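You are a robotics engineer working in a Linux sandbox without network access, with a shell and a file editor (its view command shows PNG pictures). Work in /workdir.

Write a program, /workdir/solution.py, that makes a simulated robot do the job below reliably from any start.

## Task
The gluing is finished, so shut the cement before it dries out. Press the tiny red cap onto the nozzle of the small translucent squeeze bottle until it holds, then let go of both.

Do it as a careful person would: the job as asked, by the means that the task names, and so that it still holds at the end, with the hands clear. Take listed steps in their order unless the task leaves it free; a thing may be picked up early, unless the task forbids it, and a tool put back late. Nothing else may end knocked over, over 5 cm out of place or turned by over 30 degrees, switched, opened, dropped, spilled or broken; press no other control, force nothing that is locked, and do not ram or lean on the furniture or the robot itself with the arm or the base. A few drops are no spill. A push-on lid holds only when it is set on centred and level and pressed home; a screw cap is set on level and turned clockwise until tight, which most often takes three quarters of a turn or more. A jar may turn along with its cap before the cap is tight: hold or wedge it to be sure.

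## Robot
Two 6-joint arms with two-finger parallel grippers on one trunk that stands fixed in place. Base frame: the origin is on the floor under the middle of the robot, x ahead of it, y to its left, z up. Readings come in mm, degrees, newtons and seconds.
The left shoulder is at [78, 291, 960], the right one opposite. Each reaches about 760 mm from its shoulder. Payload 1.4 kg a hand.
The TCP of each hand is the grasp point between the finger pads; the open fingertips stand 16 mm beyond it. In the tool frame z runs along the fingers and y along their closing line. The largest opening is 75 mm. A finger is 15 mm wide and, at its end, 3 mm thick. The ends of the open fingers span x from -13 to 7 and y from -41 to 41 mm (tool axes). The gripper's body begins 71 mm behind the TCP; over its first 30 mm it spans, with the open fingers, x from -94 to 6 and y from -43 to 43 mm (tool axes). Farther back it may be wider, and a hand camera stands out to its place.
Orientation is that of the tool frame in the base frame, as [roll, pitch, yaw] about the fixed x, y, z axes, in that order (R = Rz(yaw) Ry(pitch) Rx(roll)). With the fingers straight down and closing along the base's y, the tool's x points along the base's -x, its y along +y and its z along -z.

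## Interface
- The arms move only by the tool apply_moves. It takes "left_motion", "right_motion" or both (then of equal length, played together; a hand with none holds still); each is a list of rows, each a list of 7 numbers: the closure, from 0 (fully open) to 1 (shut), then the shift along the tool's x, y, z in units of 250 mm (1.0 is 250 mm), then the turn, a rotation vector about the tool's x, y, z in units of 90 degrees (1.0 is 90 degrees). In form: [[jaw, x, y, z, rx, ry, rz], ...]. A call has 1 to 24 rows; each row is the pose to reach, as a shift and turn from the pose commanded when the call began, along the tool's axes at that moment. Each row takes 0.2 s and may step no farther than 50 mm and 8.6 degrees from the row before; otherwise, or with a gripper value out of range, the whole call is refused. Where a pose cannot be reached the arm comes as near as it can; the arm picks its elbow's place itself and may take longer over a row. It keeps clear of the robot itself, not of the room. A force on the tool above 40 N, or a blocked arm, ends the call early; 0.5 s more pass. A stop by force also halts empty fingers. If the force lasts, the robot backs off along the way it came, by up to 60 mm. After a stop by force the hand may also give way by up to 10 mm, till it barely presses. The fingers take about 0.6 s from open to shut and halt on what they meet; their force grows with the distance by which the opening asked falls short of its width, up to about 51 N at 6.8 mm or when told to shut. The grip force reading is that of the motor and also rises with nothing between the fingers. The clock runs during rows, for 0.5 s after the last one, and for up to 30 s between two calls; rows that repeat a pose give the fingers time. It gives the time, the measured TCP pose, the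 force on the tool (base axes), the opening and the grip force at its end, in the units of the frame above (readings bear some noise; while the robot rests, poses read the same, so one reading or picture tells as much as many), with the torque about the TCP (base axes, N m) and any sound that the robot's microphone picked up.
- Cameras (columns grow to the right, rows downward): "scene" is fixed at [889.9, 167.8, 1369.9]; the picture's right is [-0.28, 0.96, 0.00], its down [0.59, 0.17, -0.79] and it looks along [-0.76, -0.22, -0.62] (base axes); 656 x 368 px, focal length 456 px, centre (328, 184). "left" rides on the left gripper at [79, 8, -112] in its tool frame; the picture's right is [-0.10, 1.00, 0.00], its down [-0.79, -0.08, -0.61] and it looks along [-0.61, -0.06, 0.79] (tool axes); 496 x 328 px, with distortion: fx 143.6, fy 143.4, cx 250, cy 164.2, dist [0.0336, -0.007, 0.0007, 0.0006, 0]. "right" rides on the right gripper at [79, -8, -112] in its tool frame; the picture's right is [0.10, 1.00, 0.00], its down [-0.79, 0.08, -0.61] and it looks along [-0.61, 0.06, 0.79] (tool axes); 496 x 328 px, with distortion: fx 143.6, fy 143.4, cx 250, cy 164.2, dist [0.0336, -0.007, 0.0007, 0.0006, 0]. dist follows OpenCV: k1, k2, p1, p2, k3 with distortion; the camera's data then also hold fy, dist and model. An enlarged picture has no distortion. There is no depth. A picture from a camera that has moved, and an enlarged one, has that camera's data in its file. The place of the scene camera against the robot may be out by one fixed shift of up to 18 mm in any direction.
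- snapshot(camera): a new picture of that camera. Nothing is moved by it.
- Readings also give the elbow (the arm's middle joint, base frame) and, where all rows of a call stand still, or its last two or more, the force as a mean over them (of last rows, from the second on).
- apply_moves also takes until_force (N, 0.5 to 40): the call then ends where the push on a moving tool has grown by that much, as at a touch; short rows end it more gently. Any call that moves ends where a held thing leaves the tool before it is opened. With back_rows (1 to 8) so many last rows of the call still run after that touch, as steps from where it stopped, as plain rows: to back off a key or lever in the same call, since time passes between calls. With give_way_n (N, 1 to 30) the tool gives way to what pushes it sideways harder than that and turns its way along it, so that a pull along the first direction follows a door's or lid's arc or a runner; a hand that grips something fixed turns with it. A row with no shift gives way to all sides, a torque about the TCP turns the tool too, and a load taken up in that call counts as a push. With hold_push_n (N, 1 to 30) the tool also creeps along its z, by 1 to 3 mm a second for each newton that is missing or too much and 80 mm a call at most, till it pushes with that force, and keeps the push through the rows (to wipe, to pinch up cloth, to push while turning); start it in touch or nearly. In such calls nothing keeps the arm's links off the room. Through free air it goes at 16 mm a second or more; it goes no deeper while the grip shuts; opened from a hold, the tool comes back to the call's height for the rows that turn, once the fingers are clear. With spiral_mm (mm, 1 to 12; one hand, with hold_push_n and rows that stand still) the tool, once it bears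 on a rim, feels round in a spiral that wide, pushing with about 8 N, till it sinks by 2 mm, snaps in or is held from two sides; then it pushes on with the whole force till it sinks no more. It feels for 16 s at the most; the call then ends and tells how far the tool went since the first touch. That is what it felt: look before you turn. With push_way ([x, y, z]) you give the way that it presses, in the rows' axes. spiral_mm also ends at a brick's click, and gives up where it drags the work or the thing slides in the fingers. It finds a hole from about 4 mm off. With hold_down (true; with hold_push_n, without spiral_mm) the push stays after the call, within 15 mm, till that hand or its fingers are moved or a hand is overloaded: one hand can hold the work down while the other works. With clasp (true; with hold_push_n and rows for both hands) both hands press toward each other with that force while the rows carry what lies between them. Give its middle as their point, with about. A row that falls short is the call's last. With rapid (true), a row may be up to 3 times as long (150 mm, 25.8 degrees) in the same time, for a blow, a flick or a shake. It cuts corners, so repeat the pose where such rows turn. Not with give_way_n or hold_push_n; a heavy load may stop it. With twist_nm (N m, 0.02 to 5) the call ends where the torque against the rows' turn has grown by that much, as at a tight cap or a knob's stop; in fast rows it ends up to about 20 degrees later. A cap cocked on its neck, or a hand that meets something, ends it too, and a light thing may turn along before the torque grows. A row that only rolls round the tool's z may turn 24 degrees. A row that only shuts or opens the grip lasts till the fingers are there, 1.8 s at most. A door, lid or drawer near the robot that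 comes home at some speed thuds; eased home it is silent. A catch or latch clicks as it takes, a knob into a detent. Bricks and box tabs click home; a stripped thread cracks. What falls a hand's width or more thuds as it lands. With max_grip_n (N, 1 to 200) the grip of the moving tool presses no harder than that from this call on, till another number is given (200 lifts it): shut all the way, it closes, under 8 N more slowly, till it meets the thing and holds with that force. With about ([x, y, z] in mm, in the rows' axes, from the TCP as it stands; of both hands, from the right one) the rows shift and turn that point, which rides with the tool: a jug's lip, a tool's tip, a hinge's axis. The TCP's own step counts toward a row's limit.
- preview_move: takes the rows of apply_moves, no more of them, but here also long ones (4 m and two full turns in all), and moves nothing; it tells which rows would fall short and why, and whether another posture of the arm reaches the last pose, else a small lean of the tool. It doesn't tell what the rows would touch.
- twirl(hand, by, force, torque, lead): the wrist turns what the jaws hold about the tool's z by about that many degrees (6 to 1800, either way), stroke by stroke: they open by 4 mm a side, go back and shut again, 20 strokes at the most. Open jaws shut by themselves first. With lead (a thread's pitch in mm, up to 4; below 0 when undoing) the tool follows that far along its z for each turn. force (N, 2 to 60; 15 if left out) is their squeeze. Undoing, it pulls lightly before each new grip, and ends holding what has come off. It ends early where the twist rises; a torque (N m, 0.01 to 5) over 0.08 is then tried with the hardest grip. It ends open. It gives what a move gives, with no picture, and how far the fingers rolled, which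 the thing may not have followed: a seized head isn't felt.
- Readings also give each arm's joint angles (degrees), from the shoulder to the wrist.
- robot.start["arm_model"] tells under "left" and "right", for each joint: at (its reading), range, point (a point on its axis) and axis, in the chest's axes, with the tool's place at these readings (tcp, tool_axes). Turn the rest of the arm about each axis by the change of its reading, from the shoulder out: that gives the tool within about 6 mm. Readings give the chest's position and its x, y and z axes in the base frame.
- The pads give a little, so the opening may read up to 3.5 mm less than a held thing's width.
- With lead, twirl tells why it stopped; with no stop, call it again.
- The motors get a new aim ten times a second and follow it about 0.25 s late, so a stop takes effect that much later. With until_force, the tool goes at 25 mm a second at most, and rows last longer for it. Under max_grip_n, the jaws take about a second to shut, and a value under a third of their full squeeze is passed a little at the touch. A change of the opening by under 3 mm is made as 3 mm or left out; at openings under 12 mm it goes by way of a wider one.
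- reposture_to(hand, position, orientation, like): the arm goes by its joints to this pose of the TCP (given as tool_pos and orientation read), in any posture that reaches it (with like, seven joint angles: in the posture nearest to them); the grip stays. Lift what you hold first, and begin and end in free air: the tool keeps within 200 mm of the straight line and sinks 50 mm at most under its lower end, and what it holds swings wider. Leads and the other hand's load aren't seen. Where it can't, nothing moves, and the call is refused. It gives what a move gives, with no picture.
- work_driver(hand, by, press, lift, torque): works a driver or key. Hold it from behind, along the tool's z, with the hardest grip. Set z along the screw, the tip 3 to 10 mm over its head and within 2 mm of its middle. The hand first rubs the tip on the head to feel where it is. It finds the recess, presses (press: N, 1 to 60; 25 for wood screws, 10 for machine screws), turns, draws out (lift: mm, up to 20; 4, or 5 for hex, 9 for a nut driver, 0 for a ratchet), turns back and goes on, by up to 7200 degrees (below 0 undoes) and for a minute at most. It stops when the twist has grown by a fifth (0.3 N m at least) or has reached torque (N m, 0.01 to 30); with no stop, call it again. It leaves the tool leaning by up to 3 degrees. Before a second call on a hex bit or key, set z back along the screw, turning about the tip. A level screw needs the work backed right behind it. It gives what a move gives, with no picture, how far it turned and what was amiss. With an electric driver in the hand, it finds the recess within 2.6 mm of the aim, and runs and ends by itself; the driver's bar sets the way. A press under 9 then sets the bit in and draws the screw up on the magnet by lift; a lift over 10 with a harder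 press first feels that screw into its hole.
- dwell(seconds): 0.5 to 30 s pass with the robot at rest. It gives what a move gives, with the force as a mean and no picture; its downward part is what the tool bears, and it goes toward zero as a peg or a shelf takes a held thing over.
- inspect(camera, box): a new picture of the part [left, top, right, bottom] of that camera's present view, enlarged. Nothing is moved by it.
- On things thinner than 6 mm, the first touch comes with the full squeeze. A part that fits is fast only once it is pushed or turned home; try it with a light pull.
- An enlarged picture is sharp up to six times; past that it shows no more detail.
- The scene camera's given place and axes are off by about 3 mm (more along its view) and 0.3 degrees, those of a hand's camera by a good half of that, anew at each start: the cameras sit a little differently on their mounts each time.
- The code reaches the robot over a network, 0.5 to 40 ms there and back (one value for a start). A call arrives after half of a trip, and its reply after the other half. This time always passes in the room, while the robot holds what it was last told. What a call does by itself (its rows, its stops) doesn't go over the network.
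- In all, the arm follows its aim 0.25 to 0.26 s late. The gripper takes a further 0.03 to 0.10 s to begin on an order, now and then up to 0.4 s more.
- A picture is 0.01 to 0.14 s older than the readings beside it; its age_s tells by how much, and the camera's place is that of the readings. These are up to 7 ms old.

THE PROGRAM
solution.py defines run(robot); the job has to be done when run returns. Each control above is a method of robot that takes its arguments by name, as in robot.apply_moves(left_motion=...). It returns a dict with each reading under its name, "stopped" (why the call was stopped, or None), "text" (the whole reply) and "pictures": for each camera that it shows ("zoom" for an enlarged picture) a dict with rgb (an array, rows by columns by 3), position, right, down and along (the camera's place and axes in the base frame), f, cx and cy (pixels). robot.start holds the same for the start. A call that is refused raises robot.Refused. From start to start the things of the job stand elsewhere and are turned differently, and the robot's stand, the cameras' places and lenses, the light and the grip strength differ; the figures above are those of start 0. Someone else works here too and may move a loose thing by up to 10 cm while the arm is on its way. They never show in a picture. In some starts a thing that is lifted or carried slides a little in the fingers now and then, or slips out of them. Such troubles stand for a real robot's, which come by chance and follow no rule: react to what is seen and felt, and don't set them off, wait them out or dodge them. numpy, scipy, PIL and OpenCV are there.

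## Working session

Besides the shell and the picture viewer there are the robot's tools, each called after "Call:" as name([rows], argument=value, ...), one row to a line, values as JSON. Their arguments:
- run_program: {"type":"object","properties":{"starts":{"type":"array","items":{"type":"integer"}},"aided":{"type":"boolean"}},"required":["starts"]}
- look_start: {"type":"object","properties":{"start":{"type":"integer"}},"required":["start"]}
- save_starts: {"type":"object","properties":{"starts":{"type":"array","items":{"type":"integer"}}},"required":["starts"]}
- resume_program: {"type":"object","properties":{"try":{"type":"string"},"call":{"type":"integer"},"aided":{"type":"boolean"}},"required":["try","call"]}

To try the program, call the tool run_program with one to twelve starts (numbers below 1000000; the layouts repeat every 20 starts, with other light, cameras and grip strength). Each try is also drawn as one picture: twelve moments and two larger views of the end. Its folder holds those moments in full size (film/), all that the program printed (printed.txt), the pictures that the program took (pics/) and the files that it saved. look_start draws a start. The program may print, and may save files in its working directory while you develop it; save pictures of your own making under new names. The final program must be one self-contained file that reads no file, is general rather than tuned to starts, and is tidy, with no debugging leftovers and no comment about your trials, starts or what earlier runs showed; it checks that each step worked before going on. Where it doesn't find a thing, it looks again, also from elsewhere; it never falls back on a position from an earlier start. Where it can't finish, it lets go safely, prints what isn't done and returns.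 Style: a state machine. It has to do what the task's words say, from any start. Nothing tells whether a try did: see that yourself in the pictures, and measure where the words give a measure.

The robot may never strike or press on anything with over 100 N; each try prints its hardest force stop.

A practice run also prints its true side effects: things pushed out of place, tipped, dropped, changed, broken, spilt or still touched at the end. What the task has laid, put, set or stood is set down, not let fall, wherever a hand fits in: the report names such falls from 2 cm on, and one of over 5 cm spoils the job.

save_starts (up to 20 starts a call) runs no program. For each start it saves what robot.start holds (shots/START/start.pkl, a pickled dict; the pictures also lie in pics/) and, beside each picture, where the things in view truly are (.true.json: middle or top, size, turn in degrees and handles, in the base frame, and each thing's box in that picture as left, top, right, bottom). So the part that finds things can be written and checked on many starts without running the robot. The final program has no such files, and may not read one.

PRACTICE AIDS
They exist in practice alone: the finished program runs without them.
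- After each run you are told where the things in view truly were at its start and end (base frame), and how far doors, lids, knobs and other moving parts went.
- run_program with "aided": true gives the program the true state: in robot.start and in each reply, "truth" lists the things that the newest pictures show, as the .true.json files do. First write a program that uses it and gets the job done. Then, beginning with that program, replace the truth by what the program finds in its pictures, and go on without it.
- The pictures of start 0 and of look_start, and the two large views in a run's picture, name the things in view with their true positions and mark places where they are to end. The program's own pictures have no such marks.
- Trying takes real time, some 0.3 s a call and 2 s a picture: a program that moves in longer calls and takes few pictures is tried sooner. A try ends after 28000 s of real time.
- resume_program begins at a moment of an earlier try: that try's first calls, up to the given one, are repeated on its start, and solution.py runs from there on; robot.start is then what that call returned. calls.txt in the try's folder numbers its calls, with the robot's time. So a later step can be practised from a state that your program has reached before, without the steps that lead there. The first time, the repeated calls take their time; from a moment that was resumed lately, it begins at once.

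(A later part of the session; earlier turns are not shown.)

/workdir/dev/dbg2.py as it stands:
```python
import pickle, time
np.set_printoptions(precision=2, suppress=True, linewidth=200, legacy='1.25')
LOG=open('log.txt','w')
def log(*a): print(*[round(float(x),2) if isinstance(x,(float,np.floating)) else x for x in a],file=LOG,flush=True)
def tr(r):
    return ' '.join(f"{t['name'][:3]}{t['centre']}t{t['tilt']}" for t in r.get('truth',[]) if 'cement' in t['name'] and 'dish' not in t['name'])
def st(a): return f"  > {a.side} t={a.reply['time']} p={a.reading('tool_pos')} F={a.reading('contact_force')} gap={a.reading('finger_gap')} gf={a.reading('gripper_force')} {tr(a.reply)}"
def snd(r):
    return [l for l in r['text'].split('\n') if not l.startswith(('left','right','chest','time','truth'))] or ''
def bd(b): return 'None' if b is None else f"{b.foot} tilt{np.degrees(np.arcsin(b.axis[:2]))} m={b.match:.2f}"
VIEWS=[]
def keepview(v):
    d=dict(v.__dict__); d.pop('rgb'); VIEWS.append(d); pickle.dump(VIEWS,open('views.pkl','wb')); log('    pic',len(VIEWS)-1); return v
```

View /tmp/a.png

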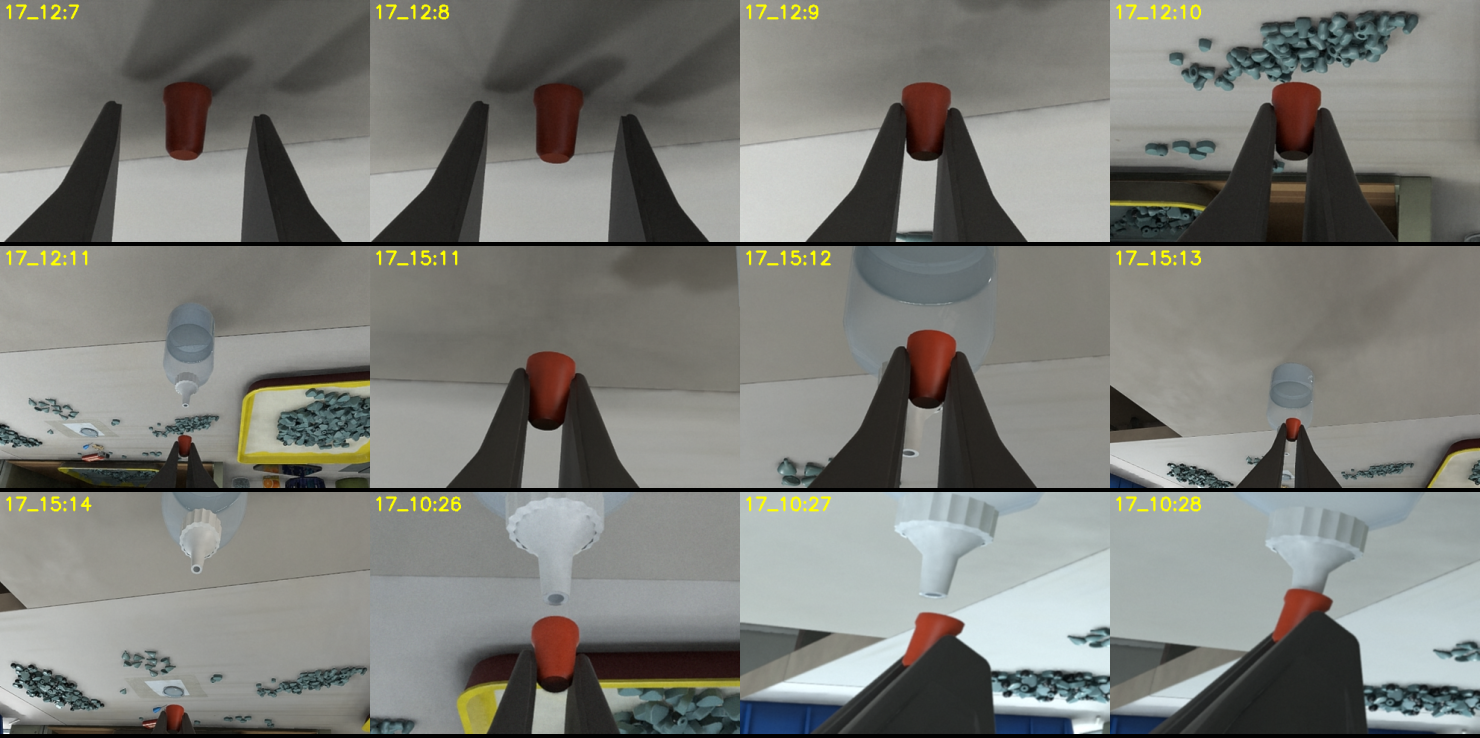

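```bash
cd /workdir; wc -l dev/core.py dev/job.py dev/dbg2.py; cat dev/core.py
```

```text
  511 dev/core.py
  374 dev/job.py
   13 dev/dbg2.py
  898 total
import cv2
import numpy as np
from scipy.ndimage import gaussian_filter1d
from scipy.spatial.transform import Rotation

UP = np.array([0.0, 0.0, 1.0])
TABLE_Z = 750.0
TRAVEL_Z = TABLE_Z + 140
WORK_AREA = np.array([500.0, 0.0, TABLE_Z])
GRIP_FORCE, HOVER, SEAT_DEPTH = 25.0, 6.0, 4.8

# Profiles of the two round things: (radius, height) in mm, from the foot up.
CAP = np.array([[0, 0], [4.6, 0], [4.6, 1.8], [4.0, 3.2], [3.38, 11.3], [2.62, 12.4], [0, 12.4]])
BOTTLE = np.array([[0, 0], [19.5, 0], [20.9, 1.2], [20.9, 44.5], [18.1, 52.2], [14.2, 56.1], [8.5, 59.5],
                   [9.5, 59.51], [9.5, 66.0], [8.3, 66.05], [3.5, 72.4], [2.4, 82.6], [0, 82.6]])
CAP_HEIGHT, BOTTLE_HEIGHT, COLLAR_FOOT = CAP[-1, 1], BOTTLE[-1, 1], 59.5

# The arm: joint stiffness (N m / rad), and a detour (degrees) that brings every joint in from one side.
STIFFNESS = np.array([80.0, 80.0, 80.0, 10.0, 10.0, 10.0])
DETOUR = np.array([0.8, -2.5, 2.5, -3.0, 1.5, 1.5])
TRAIL = np.array([0.23, -0.6, 0.55, -0.4, 0.35, 0.35])
LEAST_BEND = 27.0

# The hand in the tool's axes: the outline of an open finger, the fingertip's leading corner, and
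# balls (x, y, z, radius) that cover the nearly shut fingers, the body, the camera's strut and the camera.
OPENING = 75.0
FINGER = np.array([[0, 48.0, 0], [6.5, 40.2, 13.7], [6.6, 37.5, 14], [-3.2, 37.65, 16.4], [-22, 38.45, 1]])
CORNER = np.array([6.5, 0, 14])
HAND = np.array([[x, side * y, z, radius] for side in (1, -1) for x, y, z, radius in (
    (1, 13, 9, 7), (-6, 15, -4, 13), (-12, 20, -24, 19), (-20, 24, -48, 27), (-18, 28, -85, 28), (-68, 28, -85, 30),
    (-44, 0, -130, 36), (5, 4, -122, 12), (30, 4, -122, 12), (55, 4, -122, 12), (88, 8, -120, 22))])


class Setback(Exception):
    """A step didn't work out."""


def unit(v):
    v = np.asarray(v, float)
    return v / np.linalg.norm(v, axis=-1, keepdims=True)


def turn(rotvec):
    return Rotation.from_rotvec(rotvec).as_matrix()


def turn_between(a, b):
    """The smallest rotation that takes direction a to direction b."""
    c = np.cross(a, b)
    s = np.linalg.norm(c)
    return turn(c / s * np.arctan2(s, np.dot(a, b))) if s > 1e-9 else np.eye(3)


def angle_between(a, b):
    return np.degrees(np.arccos(np.clip(np.dot(unit(a), unit(b)), -1, 1)))


def heading_vector(heading):
    return np.array([np.cos(np.radians(heading)), np.sin(np.radians(heading)), 0.0])


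def hand_axes(heading, lean):
    """Tool axes with a level closing line and the fingers leaning from straight down toward heading."""
    return turn(UP * np.radians(heading)) @ turn([0, -np.radians(lean), 0]) @ np.diag([-1.0, 1.0, -1.0])


class View:
    """One picture with its camera's geometry."""

    def __init__(self, picture, position, axes):
        self.rgb = picture["rgb"].astype(np.float32)
        self.position, self.axes = np.array(position, float), axes
        self.f = np.array([picture["f"], picture.get("fy", picture["f"])])
        self.centre = np.array([picture["cx"], picture["cy"]]) - 0.5
        self.dist = picture.get("dist")
        self.size = np.array(self.rgb.shape[1::-1])

    def project(self, points):
        d = (np.asarray(points, float) - self.position) @ self.axes.T
        depth = np.maximum(d[..., 2], 1.0)
        x, y = d[..., 0] / depth, d[..., 1] / depth
        if self.dist is not None:
            k1, k2, p1, p2, k3 = self.dist
            r2 = np.minimum(x * x + y * y, 5.0)
            k = 1 + r2 * (k1 + r2 * (k2 + r2 * k3))
            x, y = x * k + 2 * p1 * x * y + p2 * (r2 + 2 * x * x), y * k + p1 * (r2 + 2 * y * y) + 2 * p2 * x * y
        return np.stack([x, y], -1) * self.f + self.centre

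    def ray(self, pixel):
        xy = (np.asarray(pixel, float) - self.centre) / self.f
        if self.dist is not None:
            xy = cv2.undistortPoints(xy.reshape(-1, 1, 2), np.eye(3), np.array(self.dist, float)).reshape(xy.shape)
        return unit(np.concatenate([xy, np.ones(xy.shape[:-1] + (1,))], -1) @ self.axes)

    def depth(self, points):
        return (np.asarray(points, float) - self.position) @ self.axes[2]

    def scale(self, point):
        """Pixels per mm at that point."""
        return self.f[0] / self.depth(point)

    def at_depth(self, pixel, point):
        """The place seen at pixel that lies as deep in the view as point."""
        ray = self.ray(pixel)
        return self.position + ray * self.depth(point) / (ray @ self.axes[2])

    def at_height(self, pixel, z):
        ray = self.ray(pixel)
        return self.position + ray * ((z - self.position[2]) / np.minimum(ray[..., 2:], -1e-3))

    def shows(self, pixels, margin=0):
        return ((pixels >= margin) & (pixels <= self.size - 1 - margin)).all(-1)

    def redness(self):
        return np.log((self.rgb[..., 0] + 10) / (self.rgb[..., 1] + 10))

    def blueness(self):
        return np.log((self.rgb[..., 2] + 15) / (self.rgb[..., 0] + 15))

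    def brightness(self):
        return np.log(self.rgb[..., :2].mean(-1) + 10)


def sample(image, pixels):
    flat = pixels.reshape(-1, pixels.shape[-2], 2).astype(np.float32)
    values = cv2.remap(image, flat[..., 0], flat[..., 1], cv2.INTER_LINEAR, borderMode=cv2.BORDER_REPLICATE)
    return values.reshape(pixels.shape[:-1] + image.shape[2:])


class Camera:
    """The scene camera, or the one that rides on an arm."""

    def __init__(self, robot, name, arm=None):
        self.robot, self.name, self.arm = robot, name, arm
        self.first = robot.start["pictures"][name]
        self.position = np.array(self.first["position"], float)
        self.axes = np.array([self.first[k] for k in ("right", "down", "along")], float)
        if arm:
            p, R = arm.pose()
            self.position, self.axes = R.T @ (self.position - p), self.axes @ R

    def view(self, picture):
        if self.arm is None:
            return View(picture, self.position, self.axes)
        p, R = self.arm.pose()
        return View(picture, p + R @ self.position, self.axes @ R.T)

    def look(self):
        self.last = self.view(self.robot.snapshot(camera=self.name)["pictures"][self.name])
        keepview(self.last)  #D
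        return self.last

    def zoom(self, point, span):
        """An enlarged view, about span mm high, around point; None if the camera doesn't face it."""
        whole = self.view(self.first)
        pixel = whole.project(point)
        if whole.depth(point) < 20 or not whole.shows(pixel, -8):
            return None
        height = span * whole.f[0] * np.linalg.norm(point - whole.position) / whole.depth(point) ** 2
        box = np.round(whole.size * np.clip(height / whole.size[1], 1 / 8, 1)).astype(int)
        corner = np.clip(np.round(pixel - box / 2).astype(int), 0, whole.size - box)
        reply = self.robot.inspect(camera=self.name, box=[int(v) for v in (*corner, *(corner + box))])
        self.last = self.view(reply["pictures"]["zoom"])
        keepview(self.last)  #D
        return self.last


def outline(profile, foot, axis, eye, step):
    """Silhouette of a round body as seen from eye: points, their normals and their heights."""
    to_eye = eye - foot
    eye_z = to_eye @ axis
    eye_r = max(np.linalg.norm(to_eye - eye_z * axis), 1e-6)
    ex = (to_eye - eye_z * axis) / eye_r
    ey = np.cross(axis, ex)
    edges = np.diff(profile, axis=0)
    slope = np.arctan2(-edges[:, 0], edges[:, 1])
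    rows = []
    for i, edge in enumerate(edges):
        if abs(np.cos(slope[i])) > 1e-3:
            n = max(1, int(np.linalg.norm(edge) / step))
            r, z = (profile[i] + ((np.arange(n) + 0.5) / n)[:, None] * edge).T
            cosine = (r + np.tan(slope[i]) * (z - eye_z)) / eye_r
            for side in (1, -1):
                rows.append(np.c_[r, z, side * np.arccos(np.clip(cosine, -1, 1)), np.full(n, slope[i])][abs(cosine) < 1])
        if i + 1 < len(edges) and slope[i + 1] > slope[i]:
            r, z = profile[i + 1]
            n = max(8, int(2 * np.pi * r / step))
            phi = ((np.arange(n) + 0.5) / n * 2 - 1) * np.pi
            tilt = np.arctan((eye_r * np.cos(phi) - r) / (z - eye_z + 1e-9))
            rows.append(np.c_[np.full(n, r), np.full(n, z), phi, tilt][(tilt > slope[i]) & (tilt < slope[i + 1])])
    r, z, phi, tilt = np.vstack(rows).T
    outward = np.cos(phi)[:, None] * ex + np.sin(phi)[:, None] * ey
    points = foot + r[:, None] * outward + z[:, None] * axis
    normals = np.cos(tilt)[:, None] * outward + np.sin(tilt)[:, None] * axis
    reach = 2.2 * profile[:, 0].max() + 0.5 * profile[-1, 1]
    along = np.linspace(-reach, reach, 61)[None, :, None] * unit(points - eye)[:, None]
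    probe = (points + normals * 0.01 * profile[:, 0].max() - foot)[:, None] + along
    probe_z = probe @ axis
    probe_r = np.sqrt(np.maximum((probe ** 2).sum(-1) - probe_z ** 2, 0))
    free = ~(probe_r < np.interp(probe_z, profile[1:-1, 1], profile[1:-1, 0], left=0, right=0)).any(1)
    return points[free], normals[free], z[free]


class Body:
    """Pose of a round body, with the share of its silhouette that a picture confirmed."""

    def __init__(self, profile, foot, axis=UP, match=0.0):
        self.profile, self.foot, self.axis, self.match = profile, np.array(foot, float), unit(axis), match

    @property
    def top(self):
        return self.foot + self.axis * self.profile[-1, 1]

    @property
    def middle(self):
        return (self.foot + self.top) / 2

    def moved(self, shift, rotation=np.eye(3)):
        return Body(self.profile, rotation @ self.foot + shift, rotation @ self.axis, self.match)

    def outline(self, view, spacing=2.0):
        points, normals, heights = outline(self.profile, self.foot, self.axis, view.position,
                                           spacing / view.scale(self.middle))
        return points, normals, heights, view.project(points), unit((normals @ view.axes.T)[:, :2])


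def fit_silhouette(view, body, edge_strength, floor, widths, tilt_sd=0.1, range_sd=10.0, keep=None, pin=None):
    """Moves body till its silhouette lies on the picture's edges, searching widths (pixels) in turn."""
    start = body
    for width in widths:
        points, normals, heights, pixels, across = body.outline(view)
        use = view.shows(pixels, 3) & (True if keep is None else keep(points, heights))
        if use.sum() < 12:
            return Body(body.profile, body.foot, body.axis)
        points, normals, heights, pixels, across = (a[use] for a in (points, normals, heights, pixels, across))
        steps = np.arange(-width - 3, width + 3.01, 0.5)
        strength = edge_strength(pixels[:, None] + steps[None, :, None] * across[:, None], heights)[:, 4:-4]
        steps = steps[4:-4]
        best = (strength * (1 - 0.3 * (steps / (width + 1)) ** 2))[:, 1:-1].argmax(1) + 1
        before, peak, after = (strength[np.arange(len(best)), best + k] for k in (-1, 0, 1))
        offset = steps[best] + 0.25 * np.clip((before - after) / np.minimum(before - 2 * peak + after, -1e-9), -1, 1)
        gain = view.scale(points) / np.linalg.norm((normals @ view.axes.T)[:, :2], axis=1)
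        pivot = body.middle
        rows = np.c_[normals, np.cross(points - pivot, normals)] * gain[:, None]
        sight = unit(pivot - view.position)
        prior = np.vstack([np.r_[sight, 0, 0, 0] / range_sd, np.c_[np.zeros((3, 3)), np.eye(3)] / tilt_sd])
        wanted = np.r_[(start.middle - pivot) @ sight / range_sd, np.cross(body.axis, start.axis) / tilt_sd]
        if pin is not None:
            ways = np.cross(view.ray(pin), view.axes[:2])
            firm = 4 * view.scale(body.top)
            prior = np.vstack([prior, np.c_[ways, np.cross(body.top - pivot, ways)] * firm])
            wanted = np.r_[wanted, ways @ (view.position - body.top) * firm]
        found, change = peak > floor, np.zeros(6)
        for spread in (0.6 * width, 0.3 * width, 0.2 * width):
            weight = found / (1 + ((offset - rows @ change) / max(spread, 0.5)) ** 2) ** 2
            change = np.linalg.solve(rows.T @ (rows * weight[:, None]) + prior.T @ prior + 1e-3 * np.eye(6),
                                     rows.T @ (weight * offset) + prior.T @ wanted)
        match = np.mean(found & (abs(offset - rows @ change) < 1.2))
        axis = turn(change[3:]) @ body.axis
        body = Body(body.profile, pivot + change[:3] - axis * body.profile[-1, 1] / 2, axis, match)
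    return body


def fit_cap(view, cap, widths=(8, 5, 3, 2, 2), shaded=False, **options):
    """Fits the cap's silhouette. Between the fingers it is shaded, and there its hue tells more than its colour."""
    colour, hue, bright = view.rgb[..., 0] - view.rgb[..., 1], view.redness(), view.brightness()
    full = max(np.percentile(sample(colour, view.project(cap.outline(view)[0] * 0.6 + cap.middle * 0.4)), 90), 20)

    def edge_strength(pixels, heights):
        slopes = [gaussian_filter1d(sample(a, pixels), 2.0, axis=1, order=1) for a in (colour / full, hue, bright)]
        heights = heights[:, None] * shaded
        return np.where(heights < 3, -slopes[0], -slopes[1]) + np.where(heights > 11.5, abs(slopes[2]), 0)

    return fit_silhouette(view, cap, edge_strength, 0.03, widths, **options)


def fit_bottle(view, bottle, widths=(8, 5, 3, 2, 2), **options):
    blue, bright = view.blueness(), view.brightness()

    def edge_strength(pixels, heights):
        body = -4 * gaussian_filter1d(sample(blue, pixels), (2.0), axis=1, order=1)
        head = abs(gaussian_filter1d(sample(bright, pixels), 1.6, axis=1, order=1))
        return np.where((heights < COLLAR_FOOT)[:, None], body, head)

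    return fit_silhouette(view, bottle, edge_strength, 0.008, widths, **options)


def bore_contrast(view, tip, axis):
    """For each pixel, how much darker a nozzle's bore there is than its rim: at the least, and in the mean."""
    first = unit(np.cross(axis, [1.0, 0.3, 0.1]))
    spread = np.c_[view.project(tip + first), view.project(tip + np.cross(axis, first))] - view.project(tip)[:, None]
    half = int(np.ceil(2.6 * np.linalg.norm(spread, axis=1).max())) + 1
    fine = (np.arange((2 * half + 1) * 4) + 0.5) / 4 - half - 0.5
    face = np.stack(np.meshgrid(fine, fine), -1) @ np.linalg.pinv(spread).T
    radius, angle = np.linalg.norm(face, axis=-1), np.arctan2(face[..., 1], face[..., 0])
    bright = view.brightness()

    def mean_over(mask):
        kernel = cv2.resize(mask.astype(np.float32), (2 * half + 1,) * 2, interpolation=cv2.INTER_AREA)
        return cv2.filter2D(bright, -1, kernel / max(kernel.sum(), 1e-6))

    bore = mean_over(radius < 1.25)
    rim = [mean_over((radius > 1.6) & (radius < 2.3) & (np.cos(angle - k * np.pi / 3) > 0.866)) for k in range(6)]
    return np.min(rim, 0) - bore, np.mean(rim, 0) - bore


def find_bore(view, tip, axis, within):
    """The pixel of the nozzle's bore, no farther than within mm from where tip shows, and its contrast."""
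    least, mean = bore_contrast(view, tip, axis)
    grid = np.stack(np.meshgrid(*map(np.arange, view.size)), -1)
    near = np.linalg.norm(grid - view.project(tip), axis=-1) < within * view.scale(tip)
    score = np.where(near & view.shows(grid, 4), least + mean, -1.0)
    peak = np.array(np.unravel_index(score.argmax(), score.shape))[::-1]
    close = np.linalg.norm(grid - peak, axis=-1) < 1.2 * view.scale(tip) + 1
    weight = np.maximum(mean - 0.7 * mean[peak[1], peak[0]], 0) * close + 1e-9 * close
    return (grid * weight[..., None]).sum((0, 1)) / weight.sum(), score.max() / 2


def spot_bottles(view, around, plane, within, step):
    """Places in a plane through around where a bluish body of the bottle's shape stands, the best first."""
    ticks = np.arange(-within, within + 0.1, step)
    feet = around + np.stack(np.meshgrid(ticks, ticks), -1) @ plane
    near = unit((view.position - feet) * [1, 1, 0])
    across = np.cross(UP, near)
    blur = max(0.6, 1.2 * view.scale(around))
    blue = cv2.GaussianBlur(view.blueness(), (0, 0), blur)
    bright = cv2.GaussianBlur(view.brightness(), (0, 0), blur)

    def at(image, ahead, aside, up):
        return sample(image, view.project(feet + ahead * near + aside * across + up * UP))

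    pairs = [((0, 16 * s, z), (0, 26 * s, z)) for s in (1, -1) for z in (6, 18, 30, 42)]
    pairs += [((15 * c, 15 * s, 2), (27 * c, 27 * s, 0)) for c, s in ((1, 0), (0.7, 0.7), (0.7, -0.7))]
    rim = np.mean([np.clip((at(blue, *a) - at(blue, *b)) / 0.06, -1, 1) for a, b in pairs], 0)
    collar = np.clip((at(bright, 0, 0, 67) - at(bright, 15, 0, 20)) / 0.2, -1, 1)
    score = np.where(view.shows(view.project(feet + 30 * UP)) & (view.depth(feet) > 50), 0.75 * rim + 0.25 * collar, -1)
    score = cv2.GaussianBlur(score, (0, 0), 2.0 / step)
    peaks = (score == cv2.dilate(score, np.ones((int(15 / step) * 2 + 1,) * 2))) & (score > 0.3)
    order = np.argsort(-score[peaks])
    return list(zip(feet[peaks][order], score[peaks][order]))


def spot_cap(view, cap, within, keep=None):
    """The cap shifted across the view, by up to within mm, to where its outline best encloses red."""
    points, _, heights, pixels, across = cap.outline(view, spacing=3.0)
    use = slice(None) if keep is None else keep(points, heights)
    scale = view.scale(cap.middle)
    red = cv2.GaussianBlur(view.redness(), (0, 0), 0.8)
    ticks = np.arange(-within * scale, within * scale + 0.1, max(1.0, within * scale / 40))
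    shifts = np.stack(np.meshgrid(ticks, ticks), -1).reshape(-1, 1, 2)
    step = max(1.2, 0.35 * scale, 1.2 * (ticks[1] - ticks[0])) * across[use]
    inner, outer = (sample(red, pixels[use] + shifts + s * step) for s in (-1, 1))
    score = (np.clip((inner - outer) / 0.5, 0, 1) * (inner > 0.4) - np.clip((outer - 0.45) / 0.3, 0, 1)).mean(1)
    pixel = view.project(cap.middle) + shifts[score.argmax(), 0]
    return Body(CAP, cap.foot + view.at_depth(pixel, cap.middle) - cap.middle, cap.axis, score.max())


def spot_fingers(view, p, R):
    """How far the open fingertips truly show from where they should, in the tool's axes; None if unclear."""
    bright = cv2.GaussianBlur(view.brightness(), (0, 0), 0.8)
    share = np.linspace(0.05, 0.95, 10)[:, None, None]
    edge = (FINGER[:-1] + share * np.diff(FINGER, axis=0)).transpose(1, 0, 2)
    ticks = np.arange(-7, 7, 0.15) * view.scale(p)
    shifts = np.stack(np.meshgrid(ticks, ticks), -1).reshape(-1, 1, 2)
    rows, moved = [], []
    for mirror in (1, -1):
        pixels = view.project(p + (edge * [1, mirror, 1]) @ R.T)
        across = np.repeat(unit((pixels[:, -1] - pixels[:, 0]) @ [[0, mirror], [-mirror, 0]]), len(share), axis=0)
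        inner, outer = (sample(bright, pixels.reshape(-1, 2) + shifts + s * across) for s in (-1.2, 1.2))
        score = np.tanh((outer - inner) / 0.6).mean(1)
        if score.max() < 0.2:
            return None
        tip = p + R @ (CORNER + [0, mirror * OPENING / 2, 0])
        rows.append((view.project(tip + R.T) - view.project(tip)).T)
        moved.append(np.average(shifts[:, 0], axis=0, weights=np.maximum(score - 0.85 * score.max(), 0)))
    offset, misfit = np.linalg.lstsq(np.vstack(rows), np.concatenate(moved), rcond=None)[:2]
    return offset if misfit[0] < view.scale(p) ** 2 and np.linalg.norm(offset) < 8 else None


class Arm:
    """One arm: its kinematics, the pose last commanded and the latest readings."""

    def __init__(self, robot, side):
        self.robot, self.side, self.reply = robot, side, robot.start
        model = robot.start["arm_model"][side]
        self.joints = [i for i, axis in enumerate(model["axis"]) if np.linalg.norm(axis) > 0.5]
        chest, chest_axes = np.array(robot.start["chest position"]), np.array(robot.start["chest axes"])
        self.home = np.array(model["at"])[self.joints]
        self.limits = np.array(model["range"])[self.joints]
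        self.points = np.array(model["point"])[self.joints] @ chest_axes + chest
        self.axes = unit(np.array(model["axis"])[self.joints] @ chest_axes)
        self.tcp = np.array(model["tcp"]) @ chest_axes + chest
        self.tool = Rotation.from_matrix((np.array(model["tool_axes"]) @ chest_axes).T).as_matrix()
        self.aim, self.gap, self.heard, self.astray = self.home.copy(), OPENING, [], False
        self.camera = Camera(robot, side, self)

    def reading(self, name):
        return np.array(self.reply[f"{self.side}_{name}"], float)

    def pose(self):
        return self.reading("tool_pos"), Rotation.from_euler("xyz", self.reading("orientation"), degrees=True).as_matrix()

    def angles(self):
        read = self.reading("joint angles")[self.joints]
        solved = self.solve(*self.pose(), read, margin=-5)
        return read if solved is None else solved

    def chain(self, q):
        """Tool position and axes, joint points and joint axes at the angles q."""
        R, t, points, axes = np.eye(3), np.zeros(3), [], []
        for point, axis, step in zip(self.points, self.axes, turn(self.axes * np.radians(q - self.home)[:, None])):
            points.append(R @ point + t)
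            axes.append(R @ axis)
            R, t = R @ step, t + R @ (point - step @ point)
        return R @ self.tcp + t, R @ self.tool, np.array(points), np.array(axes)

    def solve(self, p, R, seed=None, margin=2.0):
        """Joint angles for a tool pose, or None if it is out of reach."""
        q = np.array(self.aim if seed is None else seed, float)
        for _ in range(40):
            at, axes, points, joint_axes = self.chain(q)
            error = np.r_[p - at, 200 * Rotation.from_matrix(R @ axes.T).as_rotvec()]
            if np.linalg.norm(error) < 0.03:
                return q
            J = np.vstack([np.cross(joint_axes, at - points).T, 200 * joint_axes.T])
            step = np.degrees(np.linalg.solve(J.T @ J + 20 * np.eye(6), J.T @ error))
            new = np.clip(q + step * min(1, 20 / abs(step).max()), self.limits[:, 0] + margin, self.limits[:, 1] - margin)
            if abs(new - q).max() < 1e-3:
                break
            q = new
        return None

    def bearing(self, point):
        return np.degrees(np.arctan2(*(point - self.points[0])[1::-1]))

    def balls(self, q):
        """Centres and radii of balls that cover the arm and its hand at the angles q."""
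        p, R, points, _ = self.chain(q)
        links = np.vstack([np.linspace(a, b, 6) for a, b in zip(points[1:-1], points[2:])])
        return np.vstack([links, p + HAND[:, :3] @ R.T]), np.r_[np.full(len(links), 45.0), HAND[:, 3]]

    def play(self, path, **options):
        """Runs through a list of joint angles, one row each."""
        for first in range(0, len(path), 24):
            part = path[first:first + 24]
            p0, R0 = self.chain(self.aim)[:2]
            rows = []
            for q in part:
                p, R = self.chain(q)[:2]
                rotation = Rotation.from_matrix(R0.T @ R).as_rotvec(degrees=True)
                rows.append([float(v) for v in (1 - self.gap / OPENING, *(R0.T @ (p - p0) / 250), *(rotation / 90))])
            self.reply = self.robot.apply_moves(**{self.side + "_motion": rows}, **options)
            self.aim = np.array(part[-1])
            self.heard += [line for line in self.reply["text"].splitlines() if line.startswith("heard")]
            log(st(self), snd(self.reply), self.reply["stopped"] or "")  #D
            if self.reply["stopped"] or "out of reach" in self.reply["text"]:
                self.aim, self.astray = self.angles(), True
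                raise Setback(f"the {self.side} arm stopped short")

    def ramp(self, start, end, pace=1.0):
        """Joint angles in even steps from start to end, each within a row's limits."""
        n = 1
        while True:
            path = [start + (end - start) * k / n for k in range(n + 1)]
            poses = [self.chain(q)[:2] for q in path]
            worst = max(max(np.linalg.norm(b[0] - a[0]) / 40, Rotation.from_matrix(a[1].T @ b[1]).magnitude() / 0.13)
                        for a, b in zip(poses, poses[1:])) / pace
            if worst <= 1:
                return path[1:]
            n = max(n + 1, int(n * worst))

    def need(self, p, R, seed=None):
        q = self.solve(p, R, seed)
        if q is None:
            raise Setback(f"a pose is out of the {self.side} arm's reach")
        return q

    def move(self, q, pace=1.0):
        self.play(self.ramp(self.aim, q, pace) + [q])

    def glide(self, p, R, pace=0.5):
        """Moves the tool along a straight line."""
        p0, R0 = self.chain(self.aim)[:2]
        spin, path = Rotation.from_matrix(R @ R0.T).as_rotvec(), [self.aim]
        for share in np.linspace(0, 1, 2 + int(np.linalg.norm(p - p0) / (35 * pace)))[1:]:
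            path += self.ramp(path[-1], self.need(p0 + share * (p - p0), turn(share * spin) @ R0, path[-1]), pace)
        self.play(path[1:] + path[-1:])

    def rise(self, z):
        """Lifts the tool to that height, drawing it in where the arm is too short to go straight up."""
        p, R = self.chain(self.aim)[:2]
        inward = -heading_vector(self.bearing(p))
        goals = (p + (z - p[2]) * (UP + slant * inward) for slant in (0, 0.1, 0.2, 0.35, 0.5))
        if p[2] < z - 1:
            self.glide(next((goal for goal in goals if self.reaches(goal, R) is not None), p + (z - p[2]) * UP), R)

    def reaches(self, p, R):
        """Joint angles for a pose that leaves every joint some play, else None."""
        seed = np.array([self.bearing(p), 55, 60, 40, 90, 0])
        q = self.solve(p, R, seed, margin=5.0)
        return q if q is not None and q[2] > LEAST_BEND else None

    def settle(self, p, R):
        """Comes to rest at a pose with every joint arriving from the same side, which makes friction repeatable."""
        q = self.need(p, R)
        aim = q - TRAIL
        self.play(self.ramp(self.aim, aim + DETOUR, 0.4) + [aim + DETOUR * k for k in (1, 0.7, 0.4, 0.15, 0, 0)] + [q, q])

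    def grip(self, gap, force=200):
        self.gap = gap
        self.play([self.aim] * 2, max_grip_n=force)
```

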